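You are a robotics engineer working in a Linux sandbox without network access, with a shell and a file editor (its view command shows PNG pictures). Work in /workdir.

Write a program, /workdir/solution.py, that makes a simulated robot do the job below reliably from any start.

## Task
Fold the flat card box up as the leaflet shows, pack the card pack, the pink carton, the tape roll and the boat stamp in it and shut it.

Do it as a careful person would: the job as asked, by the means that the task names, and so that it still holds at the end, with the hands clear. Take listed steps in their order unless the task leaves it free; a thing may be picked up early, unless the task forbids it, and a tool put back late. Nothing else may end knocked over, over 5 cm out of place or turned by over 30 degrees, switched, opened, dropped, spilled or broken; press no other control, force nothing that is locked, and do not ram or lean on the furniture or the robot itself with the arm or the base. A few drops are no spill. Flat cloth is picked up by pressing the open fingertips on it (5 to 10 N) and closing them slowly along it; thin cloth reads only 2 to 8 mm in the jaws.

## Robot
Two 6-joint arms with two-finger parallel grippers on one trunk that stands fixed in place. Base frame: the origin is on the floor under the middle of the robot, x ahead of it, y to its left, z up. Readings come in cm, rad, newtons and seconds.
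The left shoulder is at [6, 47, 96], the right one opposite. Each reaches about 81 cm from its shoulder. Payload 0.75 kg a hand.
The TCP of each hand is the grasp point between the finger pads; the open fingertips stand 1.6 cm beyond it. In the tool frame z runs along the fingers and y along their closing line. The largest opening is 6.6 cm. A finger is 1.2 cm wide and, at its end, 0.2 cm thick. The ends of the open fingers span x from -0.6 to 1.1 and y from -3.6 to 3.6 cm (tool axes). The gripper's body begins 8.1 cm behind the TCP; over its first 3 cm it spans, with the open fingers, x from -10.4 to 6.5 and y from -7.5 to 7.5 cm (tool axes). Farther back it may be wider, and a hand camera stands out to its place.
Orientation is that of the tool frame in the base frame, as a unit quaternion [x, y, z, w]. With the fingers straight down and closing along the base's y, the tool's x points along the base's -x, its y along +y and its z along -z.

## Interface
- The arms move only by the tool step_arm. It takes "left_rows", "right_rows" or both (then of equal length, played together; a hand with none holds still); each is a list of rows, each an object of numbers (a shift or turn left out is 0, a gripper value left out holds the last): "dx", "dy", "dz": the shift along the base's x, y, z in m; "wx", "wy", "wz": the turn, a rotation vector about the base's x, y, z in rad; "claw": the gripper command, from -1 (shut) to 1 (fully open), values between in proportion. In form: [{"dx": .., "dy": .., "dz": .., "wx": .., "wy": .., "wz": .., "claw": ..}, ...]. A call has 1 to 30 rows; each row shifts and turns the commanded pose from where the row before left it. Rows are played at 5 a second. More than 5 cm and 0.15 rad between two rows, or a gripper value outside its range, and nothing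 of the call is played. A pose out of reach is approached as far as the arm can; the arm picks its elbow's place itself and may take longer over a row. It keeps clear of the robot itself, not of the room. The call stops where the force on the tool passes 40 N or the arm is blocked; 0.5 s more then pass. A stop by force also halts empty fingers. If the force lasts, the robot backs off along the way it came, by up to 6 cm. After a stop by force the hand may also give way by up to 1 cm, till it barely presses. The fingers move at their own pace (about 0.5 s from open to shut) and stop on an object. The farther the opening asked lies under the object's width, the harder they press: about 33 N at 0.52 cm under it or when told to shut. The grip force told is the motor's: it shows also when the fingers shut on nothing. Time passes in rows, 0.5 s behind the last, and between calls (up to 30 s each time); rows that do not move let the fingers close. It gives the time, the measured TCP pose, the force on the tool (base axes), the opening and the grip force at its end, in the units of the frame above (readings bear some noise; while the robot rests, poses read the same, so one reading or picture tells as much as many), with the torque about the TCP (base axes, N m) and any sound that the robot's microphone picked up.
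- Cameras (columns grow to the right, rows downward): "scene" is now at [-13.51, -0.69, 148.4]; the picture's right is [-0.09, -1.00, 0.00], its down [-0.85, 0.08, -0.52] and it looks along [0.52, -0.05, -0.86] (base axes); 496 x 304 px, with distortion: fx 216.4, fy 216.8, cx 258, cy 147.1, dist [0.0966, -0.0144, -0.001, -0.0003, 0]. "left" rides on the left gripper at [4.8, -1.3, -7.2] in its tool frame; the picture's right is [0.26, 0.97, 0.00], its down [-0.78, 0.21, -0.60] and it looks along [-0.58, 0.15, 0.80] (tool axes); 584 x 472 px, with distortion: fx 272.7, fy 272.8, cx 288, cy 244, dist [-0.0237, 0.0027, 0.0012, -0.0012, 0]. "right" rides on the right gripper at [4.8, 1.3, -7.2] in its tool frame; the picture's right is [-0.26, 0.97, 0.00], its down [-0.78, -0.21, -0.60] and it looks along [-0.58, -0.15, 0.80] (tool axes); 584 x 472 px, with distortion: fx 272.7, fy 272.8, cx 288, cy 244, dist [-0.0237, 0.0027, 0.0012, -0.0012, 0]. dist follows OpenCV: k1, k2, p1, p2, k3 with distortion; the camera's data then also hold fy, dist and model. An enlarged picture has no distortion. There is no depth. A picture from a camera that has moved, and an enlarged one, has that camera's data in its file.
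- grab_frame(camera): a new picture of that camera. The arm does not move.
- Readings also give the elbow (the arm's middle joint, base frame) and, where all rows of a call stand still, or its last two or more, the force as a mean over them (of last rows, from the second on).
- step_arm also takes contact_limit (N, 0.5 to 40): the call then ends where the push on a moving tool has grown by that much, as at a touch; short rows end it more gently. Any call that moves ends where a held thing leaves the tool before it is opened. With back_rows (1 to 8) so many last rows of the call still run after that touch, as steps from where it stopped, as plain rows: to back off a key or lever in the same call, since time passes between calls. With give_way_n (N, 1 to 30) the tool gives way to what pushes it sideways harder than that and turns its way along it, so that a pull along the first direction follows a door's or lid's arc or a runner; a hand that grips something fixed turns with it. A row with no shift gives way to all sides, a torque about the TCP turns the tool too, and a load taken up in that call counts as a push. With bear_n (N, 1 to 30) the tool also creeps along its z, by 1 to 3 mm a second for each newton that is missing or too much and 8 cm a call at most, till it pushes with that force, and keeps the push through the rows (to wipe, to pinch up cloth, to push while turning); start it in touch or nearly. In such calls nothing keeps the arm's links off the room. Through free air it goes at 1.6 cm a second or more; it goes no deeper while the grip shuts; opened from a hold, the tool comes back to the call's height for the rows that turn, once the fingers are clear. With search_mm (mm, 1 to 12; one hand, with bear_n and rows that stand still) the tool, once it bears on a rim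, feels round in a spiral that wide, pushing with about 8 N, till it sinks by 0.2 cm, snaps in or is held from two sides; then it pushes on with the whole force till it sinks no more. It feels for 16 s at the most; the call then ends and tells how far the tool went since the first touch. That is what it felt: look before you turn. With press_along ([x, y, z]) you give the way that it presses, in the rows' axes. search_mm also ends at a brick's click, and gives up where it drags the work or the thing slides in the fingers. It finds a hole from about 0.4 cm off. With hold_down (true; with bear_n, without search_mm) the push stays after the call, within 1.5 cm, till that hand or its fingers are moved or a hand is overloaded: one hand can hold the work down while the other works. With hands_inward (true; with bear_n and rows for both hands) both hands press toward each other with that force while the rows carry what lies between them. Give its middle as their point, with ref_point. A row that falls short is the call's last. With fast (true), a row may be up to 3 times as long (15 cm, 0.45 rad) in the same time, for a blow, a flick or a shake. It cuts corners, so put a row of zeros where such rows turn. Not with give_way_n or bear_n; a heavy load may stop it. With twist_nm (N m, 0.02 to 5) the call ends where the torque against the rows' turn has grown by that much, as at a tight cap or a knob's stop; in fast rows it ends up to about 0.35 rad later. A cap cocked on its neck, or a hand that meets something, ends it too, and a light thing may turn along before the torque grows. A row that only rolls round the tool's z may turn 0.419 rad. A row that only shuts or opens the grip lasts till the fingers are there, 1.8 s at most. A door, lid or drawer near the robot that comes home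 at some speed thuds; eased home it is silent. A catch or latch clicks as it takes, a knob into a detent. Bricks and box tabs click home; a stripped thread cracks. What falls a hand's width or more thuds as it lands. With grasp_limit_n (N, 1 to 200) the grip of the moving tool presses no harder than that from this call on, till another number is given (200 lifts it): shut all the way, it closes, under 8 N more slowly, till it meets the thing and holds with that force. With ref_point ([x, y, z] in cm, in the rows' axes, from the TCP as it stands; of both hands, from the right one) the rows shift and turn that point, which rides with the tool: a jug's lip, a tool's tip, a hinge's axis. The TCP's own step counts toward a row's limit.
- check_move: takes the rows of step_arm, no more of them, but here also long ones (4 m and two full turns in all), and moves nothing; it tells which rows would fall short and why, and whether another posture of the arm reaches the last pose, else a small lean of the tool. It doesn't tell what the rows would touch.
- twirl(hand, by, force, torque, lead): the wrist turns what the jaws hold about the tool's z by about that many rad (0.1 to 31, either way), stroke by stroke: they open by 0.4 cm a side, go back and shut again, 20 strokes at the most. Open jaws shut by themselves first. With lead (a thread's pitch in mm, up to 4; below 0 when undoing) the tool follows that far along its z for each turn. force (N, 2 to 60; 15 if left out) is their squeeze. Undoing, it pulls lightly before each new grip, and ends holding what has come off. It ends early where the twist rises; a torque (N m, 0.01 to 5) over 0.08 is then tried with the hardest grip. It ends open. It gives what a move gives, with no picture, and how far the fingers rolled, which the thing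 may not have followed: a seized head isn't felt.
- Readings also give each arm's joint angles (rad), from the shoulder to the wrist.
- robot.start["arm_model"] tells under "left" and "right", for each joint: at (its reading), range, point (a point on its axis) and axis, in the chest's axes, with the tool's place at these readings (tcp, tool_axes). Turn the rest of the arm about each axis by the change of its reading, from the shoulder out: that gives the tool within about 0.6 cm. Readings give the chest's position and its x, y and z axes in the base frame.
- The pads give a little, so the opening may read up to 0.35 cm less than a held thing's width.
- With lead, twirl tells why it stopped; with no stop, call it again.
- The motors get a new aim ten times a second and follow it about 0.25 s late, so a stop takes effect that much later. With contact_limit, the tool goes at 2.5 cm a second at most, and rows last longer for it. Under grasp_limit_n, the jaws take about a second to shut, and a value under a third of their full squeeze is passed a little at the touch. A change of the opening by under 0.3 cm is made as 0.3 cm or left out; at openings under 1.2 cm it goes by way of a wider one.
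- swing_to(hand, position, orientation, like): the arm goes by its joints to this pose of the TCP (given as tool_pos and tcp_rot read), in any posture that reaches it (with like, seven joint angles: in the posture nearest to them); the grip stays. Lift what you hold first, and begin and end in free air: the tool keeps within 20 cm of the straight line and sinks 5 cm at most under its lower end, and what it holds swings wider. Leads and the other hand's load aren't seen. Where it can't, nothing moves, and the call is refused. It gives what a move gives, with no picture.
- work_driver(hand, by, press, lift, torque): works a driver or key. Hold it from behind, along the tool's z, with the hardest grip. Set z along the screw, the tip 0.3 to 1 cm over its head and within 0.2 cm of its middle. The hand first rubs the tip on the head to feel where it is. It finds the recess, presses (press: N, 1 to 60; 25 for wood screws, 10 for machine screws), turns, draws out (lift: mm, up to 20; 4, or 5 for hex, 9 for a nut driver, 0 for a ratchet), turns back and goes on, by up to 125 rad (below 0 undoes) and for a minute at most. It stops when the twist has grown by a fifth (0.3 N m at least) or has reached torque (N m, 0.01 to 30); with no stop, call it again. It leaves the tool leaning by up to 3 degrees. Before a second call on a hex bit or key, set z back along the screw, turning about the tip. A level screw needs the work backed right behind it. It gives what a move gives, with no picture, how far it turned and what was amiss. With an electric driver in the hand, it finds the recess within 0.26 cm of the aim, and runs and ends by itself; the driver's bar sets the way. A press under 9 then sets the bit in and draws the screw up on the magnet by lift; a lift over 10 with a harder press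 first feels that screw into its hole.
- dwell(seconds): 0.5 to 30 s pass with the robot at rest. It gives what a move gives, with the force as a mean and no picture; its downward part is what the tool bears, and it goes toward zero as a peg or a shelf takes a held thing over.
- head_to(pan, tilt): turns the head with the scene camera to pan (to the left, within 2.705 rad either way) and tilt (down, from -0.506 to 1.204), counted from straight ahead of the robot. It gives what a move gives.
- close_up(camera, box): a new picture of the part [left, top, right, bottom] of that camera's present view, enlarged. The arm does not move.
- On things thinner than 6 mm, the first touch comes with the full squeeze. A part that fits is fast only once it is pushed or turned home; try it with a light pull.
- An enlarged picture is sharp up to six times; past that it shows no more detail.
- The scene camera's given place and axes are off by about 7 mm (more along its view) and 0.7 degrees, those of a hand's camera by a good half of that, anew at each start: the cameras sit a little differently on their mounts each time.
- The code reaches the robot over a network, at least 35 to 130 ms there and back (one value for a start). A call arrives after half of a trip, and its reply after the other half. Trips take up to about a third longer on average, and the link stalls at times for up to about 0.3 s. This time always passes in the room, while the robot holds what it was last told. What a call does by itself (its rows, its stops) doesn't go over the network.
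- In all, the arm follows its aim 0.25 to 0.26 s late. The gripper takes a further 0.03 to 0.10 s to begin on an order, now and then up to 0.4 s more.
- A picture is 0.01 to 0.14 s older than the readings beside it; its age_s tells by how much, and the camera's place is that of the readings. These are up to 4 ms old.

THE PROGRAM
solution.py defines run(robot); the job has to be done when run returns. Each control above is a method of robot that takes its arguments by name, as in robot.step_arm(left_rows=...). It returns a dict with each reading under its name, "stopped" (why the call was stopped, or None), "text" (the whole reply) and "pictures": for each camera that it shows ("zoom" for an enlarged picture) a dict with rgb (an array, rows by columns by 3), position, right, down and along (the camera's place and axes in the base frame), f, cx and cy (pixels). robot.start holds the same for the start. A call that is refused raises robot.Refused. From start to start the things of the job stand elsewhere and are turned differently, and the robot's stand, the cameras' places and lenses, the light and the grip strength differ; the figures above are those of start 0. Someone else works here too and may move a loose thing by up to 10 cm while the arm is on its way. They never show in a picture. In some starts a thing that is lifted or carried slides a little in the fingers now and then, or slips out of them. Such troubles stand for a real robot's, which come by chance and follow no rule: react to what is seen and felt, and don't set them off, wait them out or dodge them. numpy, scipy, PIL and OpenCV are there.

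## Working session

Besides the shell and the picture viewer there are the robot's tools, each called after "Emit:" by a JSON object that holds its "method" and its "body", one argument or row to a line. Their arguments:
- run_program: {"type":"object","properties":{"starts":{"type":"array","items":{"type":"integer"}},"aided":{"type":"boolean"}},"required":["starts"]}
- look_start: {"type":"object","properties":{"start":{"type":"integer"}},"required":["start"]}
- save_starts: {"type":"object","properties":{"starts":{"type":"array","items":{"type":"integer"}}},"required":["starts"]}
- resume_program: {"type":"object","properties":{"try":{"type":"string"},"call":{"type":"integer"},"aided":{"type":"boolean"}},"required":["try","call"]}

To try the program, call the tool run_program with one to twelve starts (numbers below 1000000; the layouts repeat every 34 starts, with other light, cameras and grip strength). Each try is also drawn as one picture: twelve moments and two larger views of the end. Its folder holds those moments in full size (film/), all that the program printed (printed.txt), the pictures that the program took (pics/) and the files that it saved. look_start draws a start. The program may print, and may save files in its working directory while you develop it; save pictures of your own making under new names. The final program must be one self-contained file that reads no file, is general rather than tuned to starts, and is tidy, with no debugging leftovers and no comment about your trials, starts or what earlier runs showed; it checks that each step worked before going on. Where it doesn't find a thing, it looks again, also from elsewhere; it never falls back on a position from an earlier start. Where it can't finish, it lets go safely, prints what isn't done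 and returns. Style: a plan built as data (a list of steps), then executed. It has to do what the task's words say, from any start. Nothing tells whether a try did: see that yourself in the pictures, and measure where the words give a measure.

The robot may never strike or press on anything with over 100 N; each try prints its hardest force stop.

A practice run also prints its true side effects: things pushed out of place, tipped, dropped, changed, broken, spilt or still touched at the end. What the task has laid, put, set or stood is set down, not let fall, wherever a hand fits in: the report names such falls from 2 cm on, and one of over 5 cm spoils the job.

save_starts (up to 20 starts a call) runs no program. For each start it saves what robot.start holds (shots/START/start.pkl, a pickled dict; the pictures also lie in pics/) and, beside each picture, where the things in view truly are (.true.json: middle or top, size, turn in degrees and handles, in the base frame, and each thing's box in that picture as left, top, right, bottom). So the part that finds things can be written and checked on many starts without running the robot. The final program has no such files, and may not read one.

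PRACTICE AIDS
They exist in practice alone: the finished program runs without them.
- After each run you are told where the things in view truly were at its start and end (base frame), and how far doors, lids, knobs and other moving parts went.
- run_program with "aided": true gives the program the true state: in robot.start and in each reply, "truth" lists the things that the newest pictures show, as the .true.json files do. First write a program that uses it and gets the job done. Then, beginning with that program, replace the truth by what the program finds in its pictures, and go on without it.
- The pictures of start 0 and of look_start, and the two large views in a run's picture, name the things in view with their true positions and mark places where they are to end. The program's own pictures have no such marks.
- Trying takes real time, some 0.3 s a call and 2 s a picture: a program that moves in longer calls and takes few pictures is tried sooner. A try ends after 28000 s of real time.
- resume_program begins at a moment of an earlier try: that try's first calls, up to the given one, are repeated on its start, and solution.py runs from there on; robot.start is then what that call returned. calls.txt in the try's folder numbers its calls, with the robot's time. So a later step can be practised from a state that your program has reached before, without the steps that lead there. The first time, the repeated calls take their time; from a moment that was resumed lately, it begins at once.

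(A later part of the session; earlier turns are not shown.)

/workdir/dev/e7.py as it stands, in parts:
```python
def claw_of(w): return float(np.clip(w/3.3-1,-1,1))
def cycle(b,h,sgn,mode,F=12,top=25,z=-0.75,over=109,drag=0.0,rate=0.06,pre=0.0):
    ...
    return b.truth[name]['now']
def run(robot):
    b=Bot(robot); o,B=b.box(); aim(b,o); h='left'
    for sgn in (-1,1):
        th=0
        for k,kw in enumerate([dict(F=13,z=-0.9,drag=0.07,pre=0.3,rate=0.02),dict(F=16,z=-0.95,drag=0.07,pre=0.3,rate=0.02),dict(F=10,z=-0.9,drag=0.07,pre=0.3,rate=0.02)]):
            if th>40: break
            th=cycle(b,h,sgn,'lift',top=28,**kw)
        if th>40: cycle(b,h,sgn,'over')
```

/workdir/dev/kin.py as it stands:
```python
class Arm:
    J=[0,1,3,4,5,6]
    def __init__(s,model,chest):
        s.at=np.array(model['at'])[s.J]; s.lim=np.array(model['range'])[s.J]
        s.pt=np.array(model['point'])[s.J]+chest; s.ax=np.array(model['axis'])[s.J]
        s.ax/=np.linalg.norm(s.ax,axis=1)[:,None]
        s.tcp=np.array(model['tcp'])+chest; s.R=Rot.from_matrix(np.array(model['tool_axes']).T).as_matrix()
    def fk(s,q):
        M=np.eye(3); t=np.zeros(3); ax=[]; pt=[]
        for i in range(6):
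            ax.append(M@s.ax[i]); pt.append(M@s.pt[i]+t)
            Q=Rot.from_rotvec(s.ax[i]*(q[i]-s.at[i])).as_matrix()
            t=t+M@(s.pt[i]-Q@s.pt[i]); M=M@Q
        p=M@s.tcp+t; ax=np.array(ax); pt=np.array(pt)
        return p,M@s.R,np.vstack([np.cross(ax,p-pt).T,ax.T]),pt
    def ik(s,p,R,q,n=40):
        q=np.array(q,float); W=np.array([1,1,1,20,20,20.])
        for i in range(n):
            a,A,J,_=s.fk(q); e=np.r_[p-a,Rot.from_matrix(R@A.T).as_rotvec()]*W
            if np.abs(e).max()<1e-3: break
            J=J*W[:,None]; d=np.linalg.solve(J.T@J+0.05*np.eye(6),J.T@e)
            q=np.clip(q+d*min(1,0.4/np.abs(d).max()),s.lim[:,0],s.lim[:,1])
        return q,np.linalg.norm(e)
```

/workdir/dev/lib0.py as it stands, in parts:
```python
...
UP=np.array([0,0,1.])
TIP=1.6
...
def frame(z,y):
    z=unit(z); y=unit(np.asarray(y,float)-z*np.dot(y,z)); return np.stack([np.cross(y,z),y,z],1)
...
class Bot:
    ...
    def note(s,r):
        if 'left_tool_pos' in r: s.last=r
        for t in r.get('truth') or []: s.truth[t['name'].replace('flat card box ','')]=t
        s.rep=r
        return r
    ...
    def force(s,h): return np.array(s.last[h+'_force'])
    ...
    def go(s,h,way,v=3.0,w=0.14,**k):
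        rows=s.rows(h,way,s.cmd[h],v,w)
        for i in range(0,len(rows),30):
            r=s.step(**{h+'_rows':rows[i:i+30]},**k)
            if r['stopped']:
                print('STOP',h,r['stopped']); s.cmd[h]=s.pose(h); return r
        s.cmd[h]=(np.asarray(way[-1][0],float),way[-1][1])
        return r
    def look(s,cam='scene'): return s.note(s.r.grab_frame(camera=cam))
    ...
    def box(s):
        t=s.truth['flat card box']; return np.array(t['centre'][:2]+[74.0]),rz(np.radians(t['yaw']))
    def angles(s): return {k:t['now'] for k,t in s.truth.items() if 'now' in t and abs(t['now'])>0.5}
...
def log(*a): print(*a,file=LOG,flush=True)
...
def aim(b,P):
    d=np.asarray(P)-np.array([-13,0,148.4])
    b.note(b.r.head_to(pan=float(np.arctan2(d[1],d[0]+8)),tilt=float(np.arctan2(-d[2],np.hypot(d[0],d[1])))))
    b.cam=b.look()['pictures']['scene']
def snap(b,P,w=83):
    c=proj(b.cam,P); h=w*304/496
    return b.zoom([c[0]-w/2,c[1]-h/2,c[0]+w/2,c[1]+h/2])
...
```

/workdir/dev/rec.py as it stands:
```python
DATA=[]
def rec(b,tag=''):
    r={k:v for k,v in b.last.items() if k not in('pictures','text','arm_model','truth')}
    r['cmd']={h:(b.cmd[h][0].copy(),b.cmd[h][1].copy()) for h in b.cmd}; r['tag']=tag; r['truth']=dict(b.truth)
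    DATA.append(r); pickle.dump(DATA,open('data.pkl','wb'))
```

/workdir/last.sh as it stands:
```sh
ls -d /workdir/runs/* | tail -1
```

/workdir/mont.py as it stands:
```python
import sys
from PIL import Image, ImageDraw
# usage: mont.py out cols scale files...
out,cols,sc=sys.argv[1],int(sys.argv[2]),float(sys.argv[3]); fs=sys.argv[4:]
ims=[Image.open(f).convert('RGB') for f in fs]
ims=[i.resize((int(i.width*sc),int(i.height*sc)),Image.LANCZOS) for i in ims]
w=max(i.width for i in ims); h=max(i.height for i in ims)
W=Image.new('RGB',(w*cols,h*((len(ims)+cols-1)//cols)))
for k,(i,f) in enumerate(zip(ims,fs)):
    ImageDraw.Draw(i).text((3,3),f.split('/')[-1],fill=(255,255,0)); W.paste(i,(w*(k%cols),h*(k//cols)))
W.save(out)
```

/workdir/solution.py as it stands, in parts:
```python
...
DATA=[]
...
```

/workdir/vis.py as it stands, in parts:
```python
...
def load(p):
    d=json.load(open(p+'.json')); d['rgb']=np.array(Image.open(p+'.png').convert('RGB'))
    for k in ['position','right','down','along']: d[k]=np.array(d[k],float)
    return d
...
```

Emit:
{"method": "run_program", "body": {
  "starts": [1],
  "aided": true
}}

```text
start 1: the program crashed; ended at 60 s after 38 calls; force stops 0; side effects: none; picture: runs/017_start1/film.png
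truly, at the start (base frame, cm): flat card box middle [37.4, 11.7, 74.1], turned -44.0 degrees; card pack middle [59.2, -4.0, 75.7], turned -43.0 degrees; flat card box inside top [37.5, 11.8, 74.3], turned -44.0 degrees; pink carton middle [65.4, -10.5, 75.7], turned -54.0 degrees; tape roll middle [52.0, -10.2, 75.7], turned 133.0 degrees; boat stamp middle [57.8, -16.4, 75.7], turned -37.0 degrees; flat card box right front ear middle [38.8, -2.3, 74.1], turned to -0.0 degrees (shut 90.0, open 0.0); flat card box left front ear middle [23.4, 12.8, 74.1], turned to -0.0 degrees (shut 90.0, open 0.0); flat card box front wall middle [31.3, 5.4, 74.1], turned to -0.0 degrees (shut 90.0, open 0.0); flat card box wall top middle [29.5, 3.6, 74.1], turned to -0.0 degrees (shut 90.0, open 0.0); flat card box inner wall middle [27.8, 1.9, 74.1], turned to 0.0 degrees (shut 90.0, open 0.0); flat card box left side middle [29.7, 19.3, 74.1], turned to 0.0 degrees (shut 90.0, open 0.0); flat card box left back ear middle [35.8, 25.5, 74.1], turned to 0.0 degrees (shut 90.0, open 0.0); flat card box right side middle [45.2, 4.2, 74.1], turned to 0.0 degrees (shut 90.0, open 0.0); flat card box back wall middle [43.6, 18.0, 74.1], turned to -0.0 degrees (shut 90.0, open 0.0); goods board middle [58.0, -10.0, 74.4], turned -47.0 degrees
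truly, at the end (base frame, cm): flat card box middle [40.8, 7.2, 74.1], turned -43.0 degrees; card pack middle [59.2, -4.0, 75.7], turned -43.0 degrees; flat card box inside top [41.0, 7.4, 74.3], turned -43.0 degrees; pink carton middle [65.4, -10.5, 75.7], turned -54.0 degrees; tape roll middle [52.0, -10.2, 75.7], turned 133.0 degrees; boat stamp middle [57.8, -16.4, 75.7], turned -37.0 degrees; flat card box back wall middle [46.9, 13.6, 74.2], turned to 0.1 degrees (shut 90.0, open 0.0); flat card box right side middle [48.7, -0.2, 74.2], turned to 0.3 degrees (shut 90.0, open 0.0); flat card box front wall middle [34.8, 0.8, 74.2], turned to 0.5 degrees (shut 90.0, open 0.0); flat card box right back ear middle [54.7, 6.2, 74.2], turned to 0.1 degrees (shut 90.0, open 0.0); flat card box wall top middle [33.1, -1.0, 74.2], turned to -0.0 degrees (shut 90.0, open 0.0); flat card box left side middle [33.1, 14.6, 74.8], turned to 18.3 degrees (shut 90.0, open 0.0); flat card box right front ear middle [42.5, -6.7, 74.2], turned to 0.3 degrees (shut 90.0, open 0.0); flat card box inner wall middle [31.4, -2.8, 74.2], turned to -0.0 degrees (shut 90.0, open 0.0); flat card box left back ear middle [39.1, 20.9, 74.8], turned to 0.1 degrees (shut 90.0, open 0.0); flat card box left front ear middle [26.9, 8.0, 74.8], turned to 0.0 degrees (shut 90.0, open 0.0)
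truly, parts that move: flat card box right front ear turns from 90 (shut) to 0 (open) degrees: -0 at the start, -0 to 0.3 on the way, 0.3 at the end; flat card box left front ear turns from 90 (shut) to 0 (open) degrees: -0 at the start, -0 to -0 on the way, 0 at the end; flat card box front wall turns from 90 (shut) to 0 (open) degrees: -0 at the start, -0 to 0.5 on the way, 0.5 at the end; flat card box wall top turns from 90 (shut) to 0 (open) degrees: -0 at the start, -0 to -0 on the way, -0 at the end; flat card box inner wall turns from 90 (shut) to 0 (open) degrees: 0 at the start, 0 to 0 on the way, -0 at the end; flat card box left side turns from 90 (shut) to 0 (open) degrees: 0 at the start, 0 to 44.8 on the way, 18.3 at the end; flat card box left back ear turns from 90 (shut) to 0 (open) degrees: 0 at the start, 0 to 0.1 on the way, 0.1 at the end; flat card box right side turns from 90 (shut) to 0 (open) degrees: 0 at the start, 0 to 0.3 on the way, 0.3 at the end
Traceback (most recent call last):
  File "solution.py", line 161, in run
    th=cycle(b,h,sgn,'lift',top=28,**kw)
  File "solution.py", line 146, in cycle
    d+=sh; b.go(h,[pose(W(-d,1),roll,w,claw_of(w+0.3)),pose(W(-d,1),roll,w+1),pose(W(-d,7),roll,w+1)]); rep('up')
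       ^^
UnboundLocalError: cannot access local variable 'sh' where it is not associated with a value
```

```bash
cd /workdir; R=$(./last.sh); cat $R/log.txt
```

```text
left side lift 0.0
  flat [ 5.33 -0.12] [-1.25  0.25] 6.59 0.1 [ 5. 23.] 0.0 0.0 
  sq [ 3.86 -0.1 ] [-1.16  0.19] 5.02 7.2 [12. 19.] 0.1 0.0 
  r1 [3.33 0.19] [-1.67  0.17] 5.0 12.3 [12. 20.] 4.3 -0.57 
  r4 [3.08 0.48] [-1.89  0.19] 4.98 11.5 [11. 20.] 8.1 -0.78 
  r8 [2.81 0.8 ] [-2.11  0.18] 4.96 11.0 [12. 18.] 12.7 -1.06 
  r12 [2.51 1.16] [-2.3   0.18] 4.91 11.7 [ 9. 18.] 18.0 -1.27 
  r18 [1.52 1.3 ] [-2.15  0.19] 3.84 0.0 [ 6. 11.] 4.7 -1.13 
  up [2.33 8.45] [-1.9   6.08] 4.85 0.1 [-0. -4.] 4.7 -1.2 
left side lift 4.7
  flat [ 5.48 -0.13] [-1.1   0.23] 6.59 0.1 [ 6. 19.] 4.7 0.0 
  sq [ 3.98 -0.1 ] [-1.03  0.18] 5.02 6.6 [11. 19.] 4.9 0.07 
  r1 [3.38 0.19] [-1.58  0.19] 4.96 12.9 [13. 20.] 8.7 -0.56 
  r4 [3.11 0.47] [-1.83  0.2 ] 4.94 12.9 [13. 21.] 12.4 -0.77 
  r8 [2.82 0.8 ] [-2.03  0.19] 4.89 13.3 [13. 19.] 17.2 -0.98 
  r12 [2.49 1.12] [-2.29  0.18] 4.87 12.7 [12. 18.] 22.1 -1.27 
  r18 [2.03 1.45] [-2.04  0.19] 4.26 9.2 [ 9. 14.] 26.5 -1.62 
  r28 [1.39 2.06] [-2.17  0.19] 4.03 13.8 [12. 16.] 36.3 -2.05 
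  up [2.51 8.72] [-1.9   6.25] 5.06 0.0 [-1. -4.] 12.3 -2.26 
left side lift 12.3
  flat [ 5.44 -0.12] [-1.14  0.23] 6.59 1.1 [ 7. 19.] 12.3 0.0 
  sq [ 3.77 -0.13] [-1.17  0.16] 4.94 7.2 [11. 16.] 12.3 -0.07 
  r1 [3.18 0.21] [-1.71  0.19] 4.89 8.7 [10. 15.] 16.7 -0.56 
  r4 [2.91 0.47] [-1.93  0.19] 4.85 9.3 [10. 16.] 20.5 -0.85 
  r8 [2.63 0.77] [-2.16  0.18] 4.83 8.6 [12. 16.] 25.1 -1.13 
  r12 [2.26 1.13] [-2.42  0.2 ] 4.77 9.4 [11. 17.] 30.2 -1.41 
  r18 [1.99 1.52] [-2.25  0.19] 4.45 8.7 [ 9. 16.] 36.6 -1.48 
  r28 [1.44 2.03] [-2.07  0.18] 3.97 8.5 [12. 14.] 44.8 -1.83 
  up [2.5  8.42] [-1.83  6.  ] 4.96 0.0 [-1. -5.] 18.3 -2.12 
right side lift 0.3
  flat [-2.38  3.26] [-8.84  4.58] 6.59 0.2 [15. -2.] 0.3 0.0 
  sq [-4.17  3.23] [-8.78  4.16] 4.7 0.0 [20. -4.] 0.3 0.0 
```

```bash
cd /workdir; tail -8 runs/017_start1/calls.txt; python3 - <<'EOF'
s=open('dev/e7.py').read()
s=s[:s.index('def run')]+'''
def run(robot):
    b=Bot(robot); h='left'; b.look(); o,B=b.box(); aim(b,o)
    p,R=b.cmd[h]; b.cmd[h]=(p+[0,0,0.6],R)
    E=-B[:,0]; A=np.cross(E,UP); V=B[:,1]; name='left side'
    cycle(b,h,-1,'lift',top=36,F=11,z=-0.8,drag=0.02,pre=0.3,rate=0.04)
    R0=frame(-UP,E)
    if R0[:,0]@V>0: R0=frame(-UP,-E)
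    def pose(inner,roll,w):
        Q=Rot.from_rotvec(A*np.radians(roll)).as_matrix(); R=Q@R0
        return (inner+Q@E*w/2-TIP*R[:,2],R,claw_of(w))
    def rep(t):
        T=b.truth['flat card box']
        log(' ',t,b.last[h+'_gripper_width'],b.last[h+'_finger_force'],np.round([b.force(h)@E,b.force(h)[2]]),b.angles(),round((T['centre']-o)@E,2),(b.rep['stopped'] or '')[:60])
    for goal,wait in ((70,0),(70,20),(95,0),(95,20),(115,0),(130,0),(130,20)):
        b.look(); o,B=b.box(); th0=b.truth[name]['now']
        def W(e,w): return o+E*(8.65+e)+V*0.5+UP*w
        d=min(6.6-0.7-4.33*np.cos(np.radians(th0)),3.2); z=-0.75
        b.go(h,[pose(W(-d,7),-2,6.6),pose(W(-d,1),-2,6.6)],grasp_limit_n=200)
        b.go(h,[pose(W(-d,z),-2,6.6)],v=0.4); way=[]
        for th in np.linspace(th0,goal,12):
            roll=np.interp(th-th0,[0,35,70,100],[-2,22,32,45]); t=np.radians(th); r=np.radians(roll)
            c=np.array([4.33*np.cos(t)+0.14*np.sin(t)+d,4.33*np.sin(t)-0.14]); w=c@[np.cos(r),np.sin(r)]
            way+=[pose(W(-d,z),roll,w)]*(3 if th==th0 else 1)
        b.go(h,way,v=0.4,w=0.05); rep('at %d'%goal)
        if wait: b.note(robot.dwell(seconds=wait)); b.look(h); rep('held')
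        b.go(h,[pose(W(-d,z),0,6.6),pose(W(-d,7),0,6.6)],v=1,w=0.1); rep('up')
    b.note(robot.dwell(seconds=30)); b.look(); rep('later')
'''
open('dev/e8.py','w').write(s)
EOF
cat dev/lib0.py dev/kin.py dev/rec.py dev/e8.py > solution.py
```

```text
31 47.6 s step_arm
32 50.1 s step_arm
33 52.5 s step_arm
34 53.9 s step_arm
35 54.0 s grab_frame
36 55.7 s step_arm
37 57.3 s step_arm
38 59.7 s step_arm
```

Emit:
{"method": "resume_program", "body": {
  "try": "017_start1",
  "call": 34,
  "aided": true
}}

```text
start 1: the program ran to its end; ended at 236 s after 57 calls; force stops 1, the hardest at 40 N; side effects: order board was pushed out of place; picture: runs/018_start1/film.png
truly, at the start (base frame, cm): flat card box middle [37.4, 11.7, 74.1], turned -44.0 degrees; card pack middle [59.2, -4.0, 75.7], turned -43.0 degrees; flat card box inside top [37.5, 11.8, 74.3], turned -44.0 degrees; pink carton middle [65.4, -10.5, 75.7], turned -54.0 degrees; tape roll middle [52.0, -10.2, 75.7], turned 133.0 degrees; boat stamp middle [57.8, -16.4, 75.7], turned -37.0 degrees; flat card box right front ear middle [38.8, -2.3, 74.1], turned to -0.0 degrees (shut 90.0, open 0.0); flat card box left front ear middle [23.4, 12.8, 74.1], turned to -0.0 degrees (shut 90.0, open 0.0); flat card box front wall middle [31.3, 5.4, 74.1], turned to -0.0 degrees (shut 90.0, open 0.0); flat card box wall top middle [29.5, 3.6, 74.1], turned to -0.0 degrees (shut 90.0, open 0.0); flat card box inner wall middle [27.8, 1.9, 74.1], turned to 0.0 degrees (shut 90.0, open 0.0); flat card box left side middle [29.7, 19.3, 74.1], turned to 0.0 degrees (shut 90.0, open 0.0); flat card box left back ear middle [35.8, 25.5, 74.1], turned to 0.0 degrees (shut 90.0, open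 0.0); flat card box right side middle [45.2, 4.2, 74.1], turned to 0.0 degrees (shut 90.0, open 0.0); flat card box back wall middle [43.6, 18.0, 74.1], turned to -0.0 degrees (shut 90.0, open 0.0); goods board middle [58.0, -10.0, 74.4], turned -47.0 degrees
truly, at the end (base frame, cm): flat card box middle [49.2, 0.4, 74.1], turned -42.0 degrees; card pack middle [64.2, -9.6, 75.7], turned -36.0 degrees; flat card box inside top [49.3, 0.5, 74.3], turned -42.0 degrees; pink carton middle [71.1, -15.3, 75.7], turned -47.0 degrees; tape roll middle [57.8, -16.3, 75.7], turned 138.0 degrees; boat stamp middle [64.2, -21.8, 75.7], turned -31.0 degrees; flat card box left side middle [41.3, 7.5, 75.0], turned to 24.0 degrees (shut 90.0, open 0.0); flat card box left back ear middle [47.2, 14.0, 75.0], turned to 0.1 degrees (shut 90.0, open 0.0); flat card box left front ear middle [35.3, 0.7, 75.0], turned to -0.0 degrees (shut 90.0, open 0.0); flat card box back wall middle [55.1, 7.0, 74.1], turned to 0.0 degrees (shut 90.0, open 0.0); flat card box front wall middle [43.4, -6.2, 74.2], turned to 0.1 degrees (shut 90.0, open 0.0); flat card box left lid wing middle [53.5, 19.9, 74.2], turned to 0.3 degrees (shut 90.0, open 0.0); flat card box wall top middle [41.7, -8.0, 74.2], turned to -0.0 degrees (shut 90.0, open 0.0); flat card box inner wall middle [40.1, -9.9, 74.2], turned to -0.0 degrees (shut 90.0, open 0.0); flat card box lid middle [60.7, 13.2, 74.2], turned to 0.0 degrees (shut 90.0, open 0.0); flat card box right side middle [57.3, -6.8, 74.2], turned to 0.1 degrees (shut 90.0, open 0.0)
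truly, parts that move: flat card box right front ear turns from 90 (shut) to 0 (open) degrees: -0 at the start, -0 to -0 on the way, -0 at the end; flat card box left front ear turns from 90 (shut) to 0 (open) degrees: -0 at the start, -0 to -0 on the way, -0 at the end; flat card box front wall turns from 90 (shut) to 0 (open) degrees: -0 at the start, -0 to 0.5 on the way, 0.1 at the end; flat card box wall top turns from 90 (shut) to 0 (open) degrees: -0 at the start, -0 to -0 on the way, -0 at the end; flat card box inner wall turns from 90 (shut) to 0 (open) degrees: 0 at the start, 0 to 0 on the way, -0 at the end; flat card box left side turns from 90 (shut) to 0 (open) degrees: 0 at the start, 0 to 60.8 on the way, 24 at the end; flat card box left back ear turns from 90 (shut) to 0 (open) degrees: 0 at the start, 0 to 0.1 on the way, 0.1 at the end; flat card box right side turns from 90 (shut) to 0 (open) degrees: 0 at the start, 0 to 0.7 on the way, 0.1 at the end
STOP left stopped in row 2 (left hand): the force on the tool passed its limit at 40 N (the readings are from after the stop); the commanded pose is now the measured one
```

```bash
cd /workdir; R=$(./last.sh); cat $R/log.txt
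```

```text
left side lift 18.3
  flat [ 4.37 -0.1 ] [-2.2   0.39] 6.59 0.0 [ 1. 10.] 18.3 0.0 
  sq [ 3.24 -0.1 ] [-1.66  0.21] 4.91 5.6 [10. 14.] 18.6 -0.36 
  r1 [2.18 0.15] [-1.87  0.21] 4.05 4.9 [8. 8.] 23.4 -1.35 
  r4 [1.37 0.41] [-2.23  0.26] 3.61 8.4 [10.  9.] 28.0 -2.07 
  r8 [1.11 0.67] [-2.42  0.29] 3.55 10.5 [11. 11.] 32.1 -2.35 
  r12 [0.95 0.91] [-2.52  0.3 ] 3.53 9.7 [11. 10.] 36.1 -2.42 
  r18 [0.84 1.27] [-2.53  0.29] 3.51 9.5 [11. 10.] 42.3 -2.49 
  r36 [0.25 2.26] [-2.57  0.33] 3.42 10.6 [13. 10.] 60.8 -2.56 
  up [1.46 8.69] [-2.11  6.07] 4.43 0.1 [-2. -5.] 28.0 -2.42 
  at 70 5.06 3.1 [13. 11.] {'left side': 50.4} -0.77 
  up 6.55 0.0 [-1. -5.] {'left side': 28.1} -0.77 
  at 70 5.08 2.3 [13.  9.] {'left side': 50.7} -0.7 
  held 5.06 2.3 [6. 9.] {'left side': 50.7} -0.77 
  up 6.57 0.1 [-2. -5.] {'left side': 28.1, 'right side': 0.7} -0.84 
  at 95 3.82 2.6 [15.  7.] {'left side': 48.8} -2.26 
  up 6.59 0.0 [-1. -5.] {'left side': 28.1} -1.98 
  at 95 4.18 1.4 [13.  5.] {'left side': 46.9} -1.7 
  held 4.16 1.3 [5. 6.] {'left side': 47.0} -1.77 
  up 6.55 0.0 [-1. -6.] {'left side': 28.2} -1.64 
  at 115 3.95 1.1 [17.  5.] {'left side': 31.3} -1.69 
  up 6.55 0.2 [-0. -5.] {'left side': 28.2} -1.35 
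  at 130 2.37 11.9 [12.  8.] {'left side': 38.3} -1.84 
  up 6.59 0.0 [-0. -6.] {'left side': 24.0} -0.72 
  at 130 5.9 0.0 [2. 4.] {'left side': 24.0} 0.0 stopped in row 2 (left hand): the force on the tool passed i
  held 5.9 0.1 [ 1. -0.] {'left side': 24.0} 0.0 
  up 6.59 0.1 [-1. -4.] {'left side': 24.0} -1.06 
  later 6.59 0.1 [-3. -2.] {'left side': 24.0} -1.06 
```

```bash
cd /workdir; python3 - <<'EOF'
s=open('dev/e7.py').read()
s=s[:s.index('def run')]+'''
def run(robot):
    b=Bot(robot); h='left'; b.look(); o,B=b.box(); aim(b,o)
    E=-B[:,0]; A=np.cross(E,UP); V=B[:,1]; name='left side'
    p,R=b.cmd[h]; b.cmd[h]=(p+[0,0,0.75],R)
    R0=frame(-UP,E)
    if R0[:,0]@V>0: R0=frame(-UP,-E)
    def P(e,z): return (o+E*e+V*2+UP*(z+TIP),R0,1)
    b.go(h,[P(-2,6),P(-2,1)]); b.go(h,[P(-2,-0.8),P(4,-0.8),P(4,6)],v=0.7)
    cycle(b,h,-1,'lift',top=38,F=11,z=-0.9,drag=0.03,pre=0.3,rate=0.04)
    def rep(t):
        T=b.truth['flat card box']
        log(' ',t,b.last[h+'_gripper_width'],b.last[h+'_finger_force'],np.round([b.force(h)@E,b.force(h)[2]]),np.round(np.array(b.last[h+'_moment'])@A,2),b.angles(),round((T['centre']-o)@E,2),T['centre'][2],T['tilt'],(b.rep['stopped'] or '')[:60])
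    for goal in (90,115,138):
        b.look(); o,B=b.box(); th0=b.truth[name]['now']
        def pose(th,s,w,off=0):
            Q=Rot.from_rotvec(A*np.radians(th-90)).as_matrix(); R=Q@R0
            return (o+E*8.65+UP*0.15+V*0.5-R[:,2]*s+Q@E*off,R,claw_of(w))
        e=max(th0,50); gap=4.33*np.sin(np.radians(e-th0))
        b.go(h,[pose(e,9,3+gap,gap/2),pose(e,5,3+gap,gap/2),pose(e,3.2+gap/2,2+gap,gap/2)],grasp_limit_n=200); rep('at')
        b.go(h,[pose(e,3.2,1)]+[pose(e+10,2.6,0)]*3,v=0.4); rep('shut')
        b.go(h,[pose(t,2.3,0) for t in np.linspace(e+10,goal,8)],w=0.1); b.look(); snap(b,o+E*8,120); rep('at %d'%goal)
        back=0.62*(goal-15)
        b.go(h,[pose(goal*.5+back*.5,3,2),pose(max(back,50),4,3.5),pose(max(back,50),9,3.5)]); rep('free')
'''
open('dev/e9.py','w').write(s)
EOF
cat dev/lib0.py dev/kin.py dev/rec.py dev/e9.py > solution.py
```

```text
(no output)
```

Emit:
{"method": "resume_program", "body": {
  "try": "017_start1",
  "call": 34,
  "aided": true
}}

```text
start 1: the program ran to its end; ended at 109 s after 37 calls; force stops 0; side effects: none; picture: runs/019_start1/film.png
truly, at the start (base frame, cm): flat card box middle [37.4, 11.7, 74.1], turned -44.0 degrees; card pack middle [59.2, -4.0, 75.7], turned -43.0 degrees; flat card box inside top [37.5, 11.8, 74.3], turned -44.0 degrees; pink carton middle [65.4, -10.5, 75.7], turned -54.0 degrees; tape roll middle [52.0, -10.2, 75.7], turned 133.0 degrees; boat stamp middle [57.8, -16.4, 75.7], turned -37.0 degrees; flat card box right front ear middle [38.8, -2.3, 74.1], turned to -0.0 degrees (shut 90.0, open 0.0); flat card box left front ear middle [23.4, 12.8, 74.1], turned to -0.0 degrees (shut 90.0, open 0.0); flat card box front wall middle [31.3,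 5.4, 74.1], turned to -0.0 degrees (shut 90.0, open 0.0); flat card box wall top middle [29.5, 3.6, 74.1], turned to -0.0 degrees (shut 90.0, open 0.0); flat card box inner wall middle [27.8, 1.9, 74.1], turned to 0.0 degrees (shut 90.0, open 0.0); flat card box left side middle [29.7, 19.3, 74.1], turned to 0.0 degrees (shut 90.0, open 0.0); flat card box left back ear middle [35.8, 25.5, 74.1], turned to 0.0 degrees (shut 90.0, open 0.0); flat card box right side middle [45.2, 4.2, 74.1], turned to 0.0 degrees (shut 90.0, open 0.0); flat card box back wall middle [43.6, 18.0, 74.1], turned to -0.0 degrees (shut 90.0, open 0.0); goods board middle [58.0, -10.0, 74.4], turned -47.0 degrees
truly, at the end (base frame, cm): flat card box middle [38.6, 9.7, 74.2], turned -42.0 degrees; card pack middle [59.2, -4.0, 75.7], turned -43.0 degrees; flat card box inside top [38.7, 9.9, 74.3], turned -42.0 degrees; pink carton middle [65.4, -10.5, 75.7], turned -54.0 degrees; tape roll middle [52.0, -10.2, 75.7], turned 133.0 degrees; boat stamp middle [57.8, -16.4, 75.7], turned -37.0 degrees; flat card box left side middle [30.8, 16.9, 75.1], turned to 26.9 degrees (shut 90.0, open 0.0); flat card box left back ear middle [36.7, 23.3, 75.1], turned to 0.1 degrees (shut 90.0, open 0.0); flat card box left front ear middle [24.7, 10.1, 75.1], turned to 0.0 degrees (shut 90.0, open 0.0); flat card box back wall middle [44.6, 16.3, 74.2], turned to 0.0 degrees (shut 90.0, open 0.0); flat card box front wall middle [32.7, 3.2, 74.2], turned to 0.3 degrees (shut 90.0, open 0.0); flat card box left lid wing middle [43.0, 29.2, 74.2], turned to 0.1 degrees (shut 90.0, open 0.0); flat card box wall top middle [31.0, 1.4, 74.2], turned to -0.0 degrees (shut 90.0, open 0.0); flat card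 box inner wall middle [29.4, -0.5, 74.2], turned to -0.0 degrees (shut 90.0, open 0.0); flat card box lid middle [50.1, 22.4, 74.2], turned to -0.0 degrees (shut 90.0, open 0.0); flat card box right side middle [46.6, 2.5, 74.2], turned to 0.4 degrees (shut 90.0, open 0.0)
truly, parts that move: flat card box right front ear turns from 90 (shut) to 0 (open) degrees: -0 at the start, -0 to 0.3 on the way, 0.3 at the end; flat card box left front ear turns from 90 (shut) to 0 (open) degrees: -0 at the start, -0 to -0 on the way, 0 at the end; flat card box front wall turns from 90 (shut) to 0 (open) degrees: -0 at the start, -0 to 0.5 on the way, 0.3 at the end; flat card box wall top turns from 90 (shut) to 0 (open) degrees: -0 at the start, -0 to -0 on the way, -0 at the end; flat card box inner wall turns from 90 (shut) to 0 (open) degrees: 0 at the start, 0 to 0 on the way, -0 at the end; flat card box left side turns from 90 (shut) to 0 (open) degrees: 0 at the start, 0 to 61.1 on the way, 26.9 at the end; flat card box left back ear turns from 90 (shut) to 0 (open) degrees: 0 at the start, 0 to 0.1 on the way, 0.1 at the end; flat card box right side turns from 90 (shut) to 0 (open) degrees: 0 at the start, 0 to 0.4 on the way, 0.4 at the end
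```

```bash
cd /workdir; R=$(./last.sh); cat $R/log.txt;  python3 mont.py tmp/a.png 3 0.9 $R/pics/*zoom.png
```

```text
left side lift 18.3
  flat [ 4.64 -0.12] [-1.93  0.33] 6.59 0.1 [ 5. 23.] 18.3 0.0 
  sq [ 3.59 -0.12] [-1.46  0.18] 5.06 6.3 [14. 24.] 18.3 -0.07 
  r1 [2.24 0.11] [-2.11  0.19] 4.35 5.5 [ 9. 13.] 22.3 -1.34 
  r4 [1.57 0.33] [-2.23  0.19] 3.8 11.6 [10. 13.] 26.1 -1.98 
  r8 [1.22 0.59] [-2.48  0.2 ] 3.72 10.3 [11. 16.] 30.4 -2.26 
  r12 [1.   0.86] [-2.66  0.19] 3.72 10.2 [11. 15.] 34.6 -2.47 
  r18 [0.84 1.22] [-2.72  0.2 ] 3.7 9.4 [ 9. 13.] 40.3 -2.47 
  r38 [0.19 2.36] [-2.72  0.22] 3.61 10.4 [10. 13.] 61.1 -2.55 
  up [1.32 8.96] [-2.33  6.12] 4.62 0.0 [-1. -4.] 26.9 -2.69 
  at 4.62 0.2 [-7. -3.] 0.13 {'left side': 26.9} 0.0 74.2 0 
  shut 0.0 18.2 [7. 1.] -0.2 {'left side': 26.9} 0.0 74.2 0 
  at 90 0.0 19.0 [7. 1.] -0.19 {'left side': 26.9} 0.0 74.2 0 
  free 3.51 0.0 [-4. -4.] -0.15 {'left side': 26.9} 0.0 74.2 0 
  at 3.7 0.1 [5. 3.] 0.12 {'left side': 26.9} 0.0 74.2 0 
  shut 0.0 19.1 [6. 2.] -0.16 {'left side': 26.9} 0.0 74.2 0 
  at 115 0.0 19.1 [9. 2.] -0.14 {'left side': 26.9} 0.0 74.2 0 
  free 3.51 0.1 [-7. -2.] -0.15 {'left side': 26.9} 0.0 74.2 0 
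  at 3.7 0.1 [4. 4.] 0.15 {'left side': 26.9} 0.0 74.2 0 
  shut 0.0 18.5 [5. 2.] -0.15 {'left side': 26.9} 0.0 74.2 0 
  at 138 0.0 19.1 [12.  4.] -0.09 {'left side': 26.9} 0.0 74.2 0 
  free 3.51 0.2 [-4. -4.] -0.15 {'left side': 26.9} 0.0 74.2 0 
```

View /workdir/tmp/a.png

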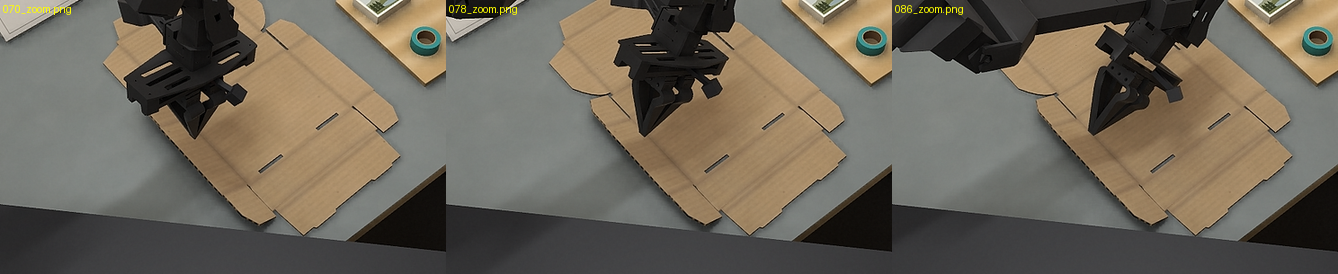

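```bash
cd /workdir; R=$(./last.sh); sed -n 50,60p $R/calls.txt; ls $R/film; python3 mont.py tmp/a.png 4 0.55 $R/film/0[4-9]* $R/film/1*
```

```text
50 77.8 s step_arm
51 77.9 s grab_frame
52 80.3 s step_arm
53 82.6 s step_arm
54 84.9 s step_arm
55 85.0 s grab_frame
56 85.1 s close_up
57 87.3 s step_arm
58 87.5 s grab_frame
59 88.9 s step_arm
60 91.1 s step_arm
00_52s.png
01_54s.png
02_62s.png
03_62s.png
04_74s.png
05_78s.png
06_85s.png
07_87s.png
08_95s.png
09_98s.png
10_106s.png
11_109s.png
```

View /workdir/tmp/a.png

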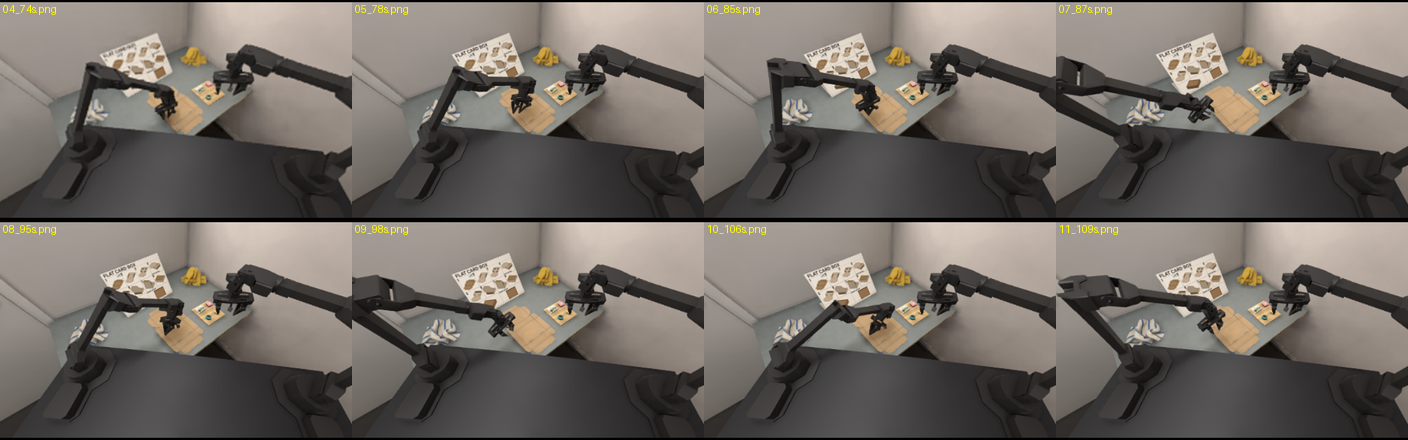

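```bash
cd /workdir; python3 - <<'EOF'
import pickle,json,numpy as np
for n in range(34):
    s=pickle.load(open(f'shots/{n}/start.pkl','rb')); T={t['name']:t for c in('scene','left','right') for t in json.load(open(f'shots/{n}/pics/000_{c}.true.json'))['things']}
    b=T.get('flat card box'); g=T.get('goods board')
    print(n,np.round(s['left_tool_pos']).astype(int),np.round(s['right_tool_pos']).astype(int),np.round(s['chest position'],1),b and (b['centre'][:2],b['yaw']),g and (g['centre'][:2],g['yaw'],g['size']))
EOF
```

```text
0 [39 14 97] [ 25 -65  99] [ 0. -0. 96.] ([35.0, 12.6], -33.0) None
1 [ 27  11 107] [ 32 -15 103] [-0. -0. 96.] ([37.4, 11.7], -44.0) ([58.0, -10.0], -47.0, [17.0, 19.0, 0.9])
2 [ 34   9 102] [ 37 -19  97] [ 0. -0. 96.] ([36.9, 12.2], -53.0) ([57.8, -8.5], -59.0, [17.0, 19.0, 0.9])
3 [ 34  11 104] [ 33 -12 106] [-0.  0. 96.] ([37.2, 11.5], -45.0) None
4 [33 11 98] [ 33 -13 102] [-0. -0. 96.] ([37.5, 10.2], -24.0) None
5 [ 34  11 102] [ 36 -21 100] [-0.  0. 96.] ([37.8, 10.8], -38.0) None
6 [ 34  10 105] [ 36 -22 106] [-0. -0. 96.] ([36.4, 12.9], -64.0) None
7 [ 33  13 101] [ 33 -13 100] [-0. -0. 96.] ([33.6, 13.1], -50.0) None
8 [ 33  12 103] [ 41 -21  99] [-0.  0. 96.] ([36.8, 10.5], -38.0) ([56.3, -7.8], -58.0, [17.0, 19.0, 0.9])
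9 [ 34  10 103] [ 33 -12 104] [ 0.  0. 96.] ([36.4, 10.5], -53.0) None
10 [ 36  30 105] [34 -8 98] [-0.  0. 96.] ([29.2, 25.7], -50.0) ([49.1, 1.9], -61.0, [17.0, 19.0, 0.9])
11 [ 33  11 101] [ 33 -13 105] [ 0.  0. 96.] ([35.0, 13.1], -50.0) None
12 [ 33  11 104] [ 25 -65 101] [-0. -0. 96.] ([36.7, 11.8], -21.0) None
13 [ 27   9 106] [ 31 -17 105] [ 0. -0. 96.] ([36.5, 12.7], -48.0) None
14 [ 32  15 104] [ 38 -18  97] [ 0. -0. 96.] ([36.7, 11.2], -45.0) ([56.6, -7.0], -53.0, [17.0, 19.0, 0.9])
15 [ 34  11 105] [ 38 -18  97] [-0.  0. 96.] ([36.8, 10.8], -49.0) ([57.2, -10.6], -18.0, [17.0, 19.0, 0.9])
16 [38 18 99] [ 25 -66 100] [ 0.  0. 96.] ([37.8, 10.7], -40.0) None
17 [ 33  13 101] [ 33 -12 103] [-0. -0. 96.] ([33.8, 13.9], -49.0) None
18 [ 33  14 100] [ 32 -15 101] [-0. -0. 96.] ([34.4, 14.9], -60.0) None
19 [33 11 99] [ 32 -15 107] [ 0.  0. 96.] ([37.5, 11.1], -45.0) None
20 [39 14 97] [ 38 -17  97] [-0.  0. 96.] ([34.3, 13.5], -45.0) None
21 [37 19 99] [ 36 -21  99] [ 0.  0. 96.] ([36.4, 12.9], -41.0) None
22 [ 33  13 104] [ 27 -11 106] [-0. -0. 96.] ([36.2, 11.9], -32.0) None
23 [ 27  12 107] [ 26 -64 107] [-0.  0. 96.] ([35.6, 13.8], -55.0) None
24 [ 32  14 104] [ 40 -24  97] [ 0.  0. 96.] ([33.8, 13.6], -44.0) ([57.2, -10.6], -51.0, [17.0, 19.0, 0.9])
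25 [ 37  20 103] [ 27 -11 107] [ 0.  0. 96.] ([35.8, 12.9], -54.0) None
26 [ 33  14 100] [ 31 -16 106] [-0. -0. 96.] ([36.9, 11.5], -33.0) None
27 [ 34  10 104] [ 36 -22 104] [ 0. -0. 96.] ([34.4, 14.5], -21.0) None
28 [ 33  12 103] [ 32 -14 100] [ 0.  0. 96.] ([37.9, 11.6], -42.0) None
29 [ 33  12 101] [ 43 -23  97] [-0. -0. 96.] ([37.4, 10.3], -44.0) ([57.4, -9.1], -57.0, [17.0, 19.0, 0.9])
30 [38 30 98] [35 -6 99] [-0. -0. 96.] ([27.9, 27.4], -41.0) ([49.0, 1.7], -74.0, [17.0, 19.0, 0.9])
31 [ 33  12 101] [ 36 -22 107] [-0. -0. 96.] ([36.8, 10.1], -29.0) None
32 [ 31  17 106] [ 26 -65  98] [-0.  0. 96.] ([34.3, 14.6], -32.0) None
33 [33 13 99] [ 33 -13 100] [ 0. -0. 96.] ([35.2, 11.8], -28.0) None
```

```bash
cd /workdir; cat > dev/core.py <<'EOF'
import numpy as np
import cv2
from scipy.spatial.transform import Rotation

UP = np.array([0.0, 0.0, 1.0])
TIP = 1.6
OPEN = 6.6


def unit(v):
    v = np.asarray(v, float)
    return v / np.linalg.norm(v)


def turn(rotvec):
    return cv2.Rodrigues(np.asarray(rotvec, float))[0]


def rotvec(R):
    return Rotation.from_matrix(R).as_rotvec()


def about(axis, degrees):
    return turn(unit(axis) * np.radians(degrees))


def frame(z, y):
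    z = unit(z)
    y = unit(np.asarray(y, float) - z * np.dot(y, z))
    return np.stack([np.cross(y, z), y, z], 1)


class Arm:
    JOINTS = [0, 1, 3, 4, 5, 6]

    def __init__(self, model, chest):
        pick = lambda key: np.array(model[key], float)[self.JOINTS]
        self.at, self.range = pick("at"), pick("range")
        self.point = pick("point") + chest
        self.axis = pick("axis") / np.linalg.norm(pick("axis"), axis=1)[:, None]
        self.tcp = np.array(model["tcp"]) + chest
        self.tool = Rotation.from_matrix(np.array(model["tool_axes"]).T).as_matrix()
        self.shoulder = self.point[1]

    def forward(self, q):
        M, t, axes, points = np.eye(3), np.zeros(3), [], []
        for i in range(6):
            axes.append(M @ self.axis[i])
            points.append(M @ self.point[i] + t)
            Q = turn(self.axis[i] * (q[i] - self.at[i]))
            t = t + M @ (self.point[i] - Q @ self.point[i])
            M = M @ Q
        p, axes, points = M @ self.tcp + t, np.array(axes), np.array(points)
        return p, M @ self.tool, np.vstack([np.cross(axes, p - points).T, axes.T]), points

    def solve(self, p, R, q):
        q, weight = np.array(q, float), np.array([1, 1, 1, 20, 20, 20.0])
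        for _ in range(40):
            a, A, J, _ = self.forward(q)
            miss = np.r_[p - a, rotvec(R @ A.T)] * weight
            if np.abs(miss).max() < 2e-3:
                break
            K = J * weight[:, None]
            dq = np.linalg.solve(K.T @ K + 0.05 * np.eye(6), K.T @ miss)
            q = np.clip(q + dq * min(1, 0.4 / max(np.abs(dq).max(), 1e-9)), *self.range.T)
        return q, J, np.linalg.norm(miss)


class Hand:
    BAND = np.radians([0.45, 1.05, 0.5, 0.2, 0.3, 0.4])

    def __init__(self, bot, side):
        self.bot, self.side = bot, side
        self.arm = Arm(bot.model[side], np.array(bot.last["chest position"], float))
        self.band, self.sag = self.BAND.copy(), np.zeros(6)
        self.play, self.width = np.zeros(6), self.opening
        self.command = self.aim = self.pose

    @property
    def pose(self):
        r = self.bot.last
        return np.array(r[self.side + "_tool_pos"], float), Rotation.from_quat(r[self.side + "_tcp_rot"]).as_matrix()

    @property
    def q(self):
        return np.array(self.bot.last[self.side + "_joint angles"])[Arm.JOINTS]

    @property
    def opening(self):
        return self.bot.last[self.side + "_gripper_width"]

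    @property
    def grip(self):
        return self.bot.last[self.side + "_finger_force"]

    @property
    def force(self):
        return np.array(self.bot.last[self.side + "_force"])

    def sync(self):
        p, R = self.pose
        self.bot.call("swing_to", hand=self.side, position=[float(x) for x in p],
                      orientation=[float(x) for x in Rotation.from_matrix(R).as_quat()],
                      like=list(self.bot.last[self.side + "_joint angles"]))
        self.command, self.aim, self.play = (p, R), self.pose, np.zeros(6)

    def lag(self):
        (p, R), (c, C) = self.pose, self.command
        return np.linalg.solve(self.arm.forward(self.q)[2], np.r_[c - p, rotvec(C @ R.T)])

    def rows(self, way, step=3.0, swing=0.11):
        p, R = self.aim
        q = self.arm.solve(p, R, self.q)[0]
        (c, C), play, width, rows = self.command, self.play, self.width, []
        for goal, G, *rest in way:
            w1 = width if not rest or rest[0] is None else rest[0]
            shift, spin = goal - p, rotvec(G @ R.T)
            n = int(max(1, np.ceil(np.linalg.norm(shift) / step), np.ceil(np.linalg.norm(spin) / swing)))
            for t in np.arange(1, n + 1) / n:
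                a, A = p + shift * t, turn(spin * t) @ R
                q1, J, miss = self.arm.solve(a, A, q)
                if miss > 0.5:
                    raise Unreachable(f"{self.side} hand: {np.round(a)} is out of reach")
                play, q = np.clip(play + (q1 - q) / 0.002, -1, 1), q1
                lead = J @ (self.band * play + self.sag)
                a, A = a + lead[:3], turn(lead[3:]) @ A
                d = np.r_[a - c, rotvec(A @ C.T)]
                m = int(np.ceil(max(np.linalg.norm(d[:3]) / 4.9, np.linalg.norm(d[3:]) / 0.147, 1e-6)))
                row = dict(zip(("dx", "dy", "dz", "wx", "wy", "wz"), map(float, np.r_[d[:3] / 100, d[3:]] / m)))
                row["claw"] = float(np.clip((width + (w1 - width) * t) / 3.3 - 1, -1, 1))
                rows += [row] * m
                c, C = a, A
            p, R, width = np.asarray(goal, float), G, w1
        return rows, ((c, C), (p, R), play, width)

    def move(self, way, step=3.0, swing=0.11, **options):
        rows, state = self.rows(way, step, swing)
        for i in range(0, len(rows), 30):
            reply = self.bot.call("step_arm", **{self.side + "_rows": rows[i:i + 30]}, **options)
            if reply["stopped"]:
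                self.command = self.aim = self.pose
                self.play, self.width = np.zeros(6), self.opening
                return reply["stopped"]
        self.command, self.aim, self.play, self.width = state

    def polar(self, p, R):
        w = p - R[:, 2] * 20 - self.arm.shoulder
        a = np.arctan2(w[1], w[0])
        return np.array([a, np.hypot(w[0], w[1]), w[2]]), turn(-a * UP) @ R

    def unpolar(self, c, Q):
        R = turn(c[0] * UP) @ Q
        return self.arm.shoulder + [c[1] * np.cos(c[0]), c[1] * np.sin(c[0]), c[2]] + 20 * R[:, 2], R


class Unreachable(Exception):
    pass


class Bot:
    def __init__(self, robot):
        self.robot, self.last = robot, robot.start
        self.model = robot.start.get("arm_model")
        self.left, self.right = Hand(self, "left"), Hand(self, "right")

    def call(self, name, **arguments):
        reply = getattr(self.robot, name)(**arguments)
        if "left_tool_pos" in reply:
            self.last = reply
        return reply
EOF
cat > dev/dbg.py <<'EOF'
import pickle
np.set_printoptions(precision=2, suppress=True, linewidth=200)
LOG=open('log.txt','w'); DATA=[]; TRUTH={}
def log(*a): print(*a,file=LOG,flush=True)
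_call=Bot.call
def note(r):
    for t in r.get('truth') or []: TRUTH[t['name'].replace('flat card box ','')]=t
def call(self,name,**k):
    r=_call(self,name,**k); note(r); self.n=getattr(self,'n',0)+1
    if r.get('stopped'): log('STOP',r['stopped'][:110])
    return r
Bot.call=call
def rec(b,tag='',**more):
    r={k:v for k,v in b.last.items() if k not in('pictures','text','arm_model','truth')}
    r.update(tag=tag,truth=dict(TRUTH),n=b.n,**more)
    for h in (b.left,b.right): r[h.side]=dict(command=h.command,aim=h.aim,play=h.play,lag=h.lag())
    DATA.append(r)
def dump(): pickle.dump(DATA,open('data.pkl','wb'))
def tbox():
    t=TRUTH['flat card box']; return np.array(t['centre'][:2]+[74.0]),about(UP,t['yaw'])
def angles(): return {k:t['now'] for k,t in TRUTH.items() if 'now' in t and abs(t['now'])>1.5}
def proj(c,P):
    q=np.asarray(P,float)-c['position']; z=q@c['along']
    return np.stack([c['f']*(q@c['right'])/z+c['cx'],c['f']*(q@c['down'])/z+c['cy']],-1)
def aim(b,P):
    d=np.asarray(P)-np.array([-13,0,148.4])
    b.call('head_to',pan=float(np.arctan2(d[1],d[0]+8)),tilt=float(np.arctan2(-d[2],np.hypot(d[0],d[1]))))
    b.cam=b.call('grab_frame',camera='scene')['pictures']['scene']
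def snap(b,P,w=83):
    c=proj(b.cam,P); h=w*304/496
    return b.call('close_up',camera='scene',box=[int(x) for x in (c[0]-w/2,c[1]-h/2,c[0]+w/2,c[1]+h/2)])['pictures']['zoom']
def transit(h,p,R,width=None):
    c0,Q0=h.polar(*h.aim); c1,Q1=h.polar(p,R); way=[]
    if abs(c1[0]-c0[0])>0.6:
        rm=min(c0[1],c1[1],26)
        for t in np.linspace(0,1,12): way.append(h.unpolar([c0[0]+(c1[0]-c0[0])*t,rm,c0[2]],Q0))
        c0=np.array([c1[0],rm,c0[2]])
    rv=rotvec(Q1@Q0.T)
    for t in np.linspace(0,1,9)[1:]: way.append(h.unpolar(c0+(c1-c0)*t,turn(rv*t)@Q0)+(width,))
    return h.move(way,step=4.5,swing=0.13)
EOF
cat > dev/e10.py <<'EOF'
def run(robot):
    b=Bot(robot); note(robot.start); L,Rt=b.left,b.right
    L.sync(); Rt.sync(); rec(b,'sync')
    o,B=tbox(); U,V=B[:,0],B[:,1]; aim(b,o)
    D=frame(-UP,[0,1,0])
    transit(L,np.array([28,52,105.]),D); rec(b,'park'); transit(Rt,np.array([32,-32,102.]),D); rec(b,'park')
    for P,w in ((o+V*5,165),(o-V*6,100),(o+V*16,100),(np.array([57,-9,75]),83)): rec(b,'scene',pic=snap(b,P,w))
    def P(u,v,z,R): return (o+B@[u,v,z]-TIP*R[:,2],R)
    def shot(h,t): rec(b,t,pic=b.call('grab_frame',camera=h.side)['pictures'][h.side])
    R0=frame(-UP,U); R0=R0 if R0[:,0]@V<0 else frame(-UP,-U)
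    transit(L,*P(-9,0,12,R0)); shot(L,'left')
    for u,v,z,Q in ((-9,0,3,np.eye(3)),(-10,0,3,about(V,-40)),(-9,0,3,about(V,40)),(7,0,3,np.eye(3)),(0,-3,4,about(UP,-70)),(0,3,4,about(U,-35)@about(UP,-70)),(-5,12,10,about(V,-70))):
        L.move([P(u,v,z,Q@R0)]); shot(L,'left')
    transit(L,np.array([28,52,105.]),D)
    r=unit(np.r_[(o-Rt.arm.shoulder)[:2],0]); s=np.cross(UP,r)
    for k,(u,v,z,tilt,roll) in enumerate(((0,-8,10,30,0),(3,-4,3,30,0),(0,-2,3,45,90),(6,-8,3,20,-90))):
        R=about(s,-tilt)@frame(-UP,s)@about(UP,roll)
        try: (transit(Rt,*P(u,v,z,R)) if k==0 else Rt.move([P(u,v,z,R)]))
        except Unreachable as e: log(e)
        shot(Rt,'right')
    r=unit([51,38,0]); s=np.cross(UP,r); R=about(s,-35)@frame(-UP,s)
    Rt.move([(np.array([35,-10,92.]),R),(np.array([52,-12,84.]),R)]); shot(Rt,'goods')
    dump()
EOF
cat > b.sh <<'EOF'
cd /workdir; F=""; for n in "$@"; do F="$F dev/$n.py"; done; cat $F > solution.py; python3 -m py_compile solution.py
EOF
chmod +x b.sh; ./b.sh core dbg e10
```

```text
(no output)
```

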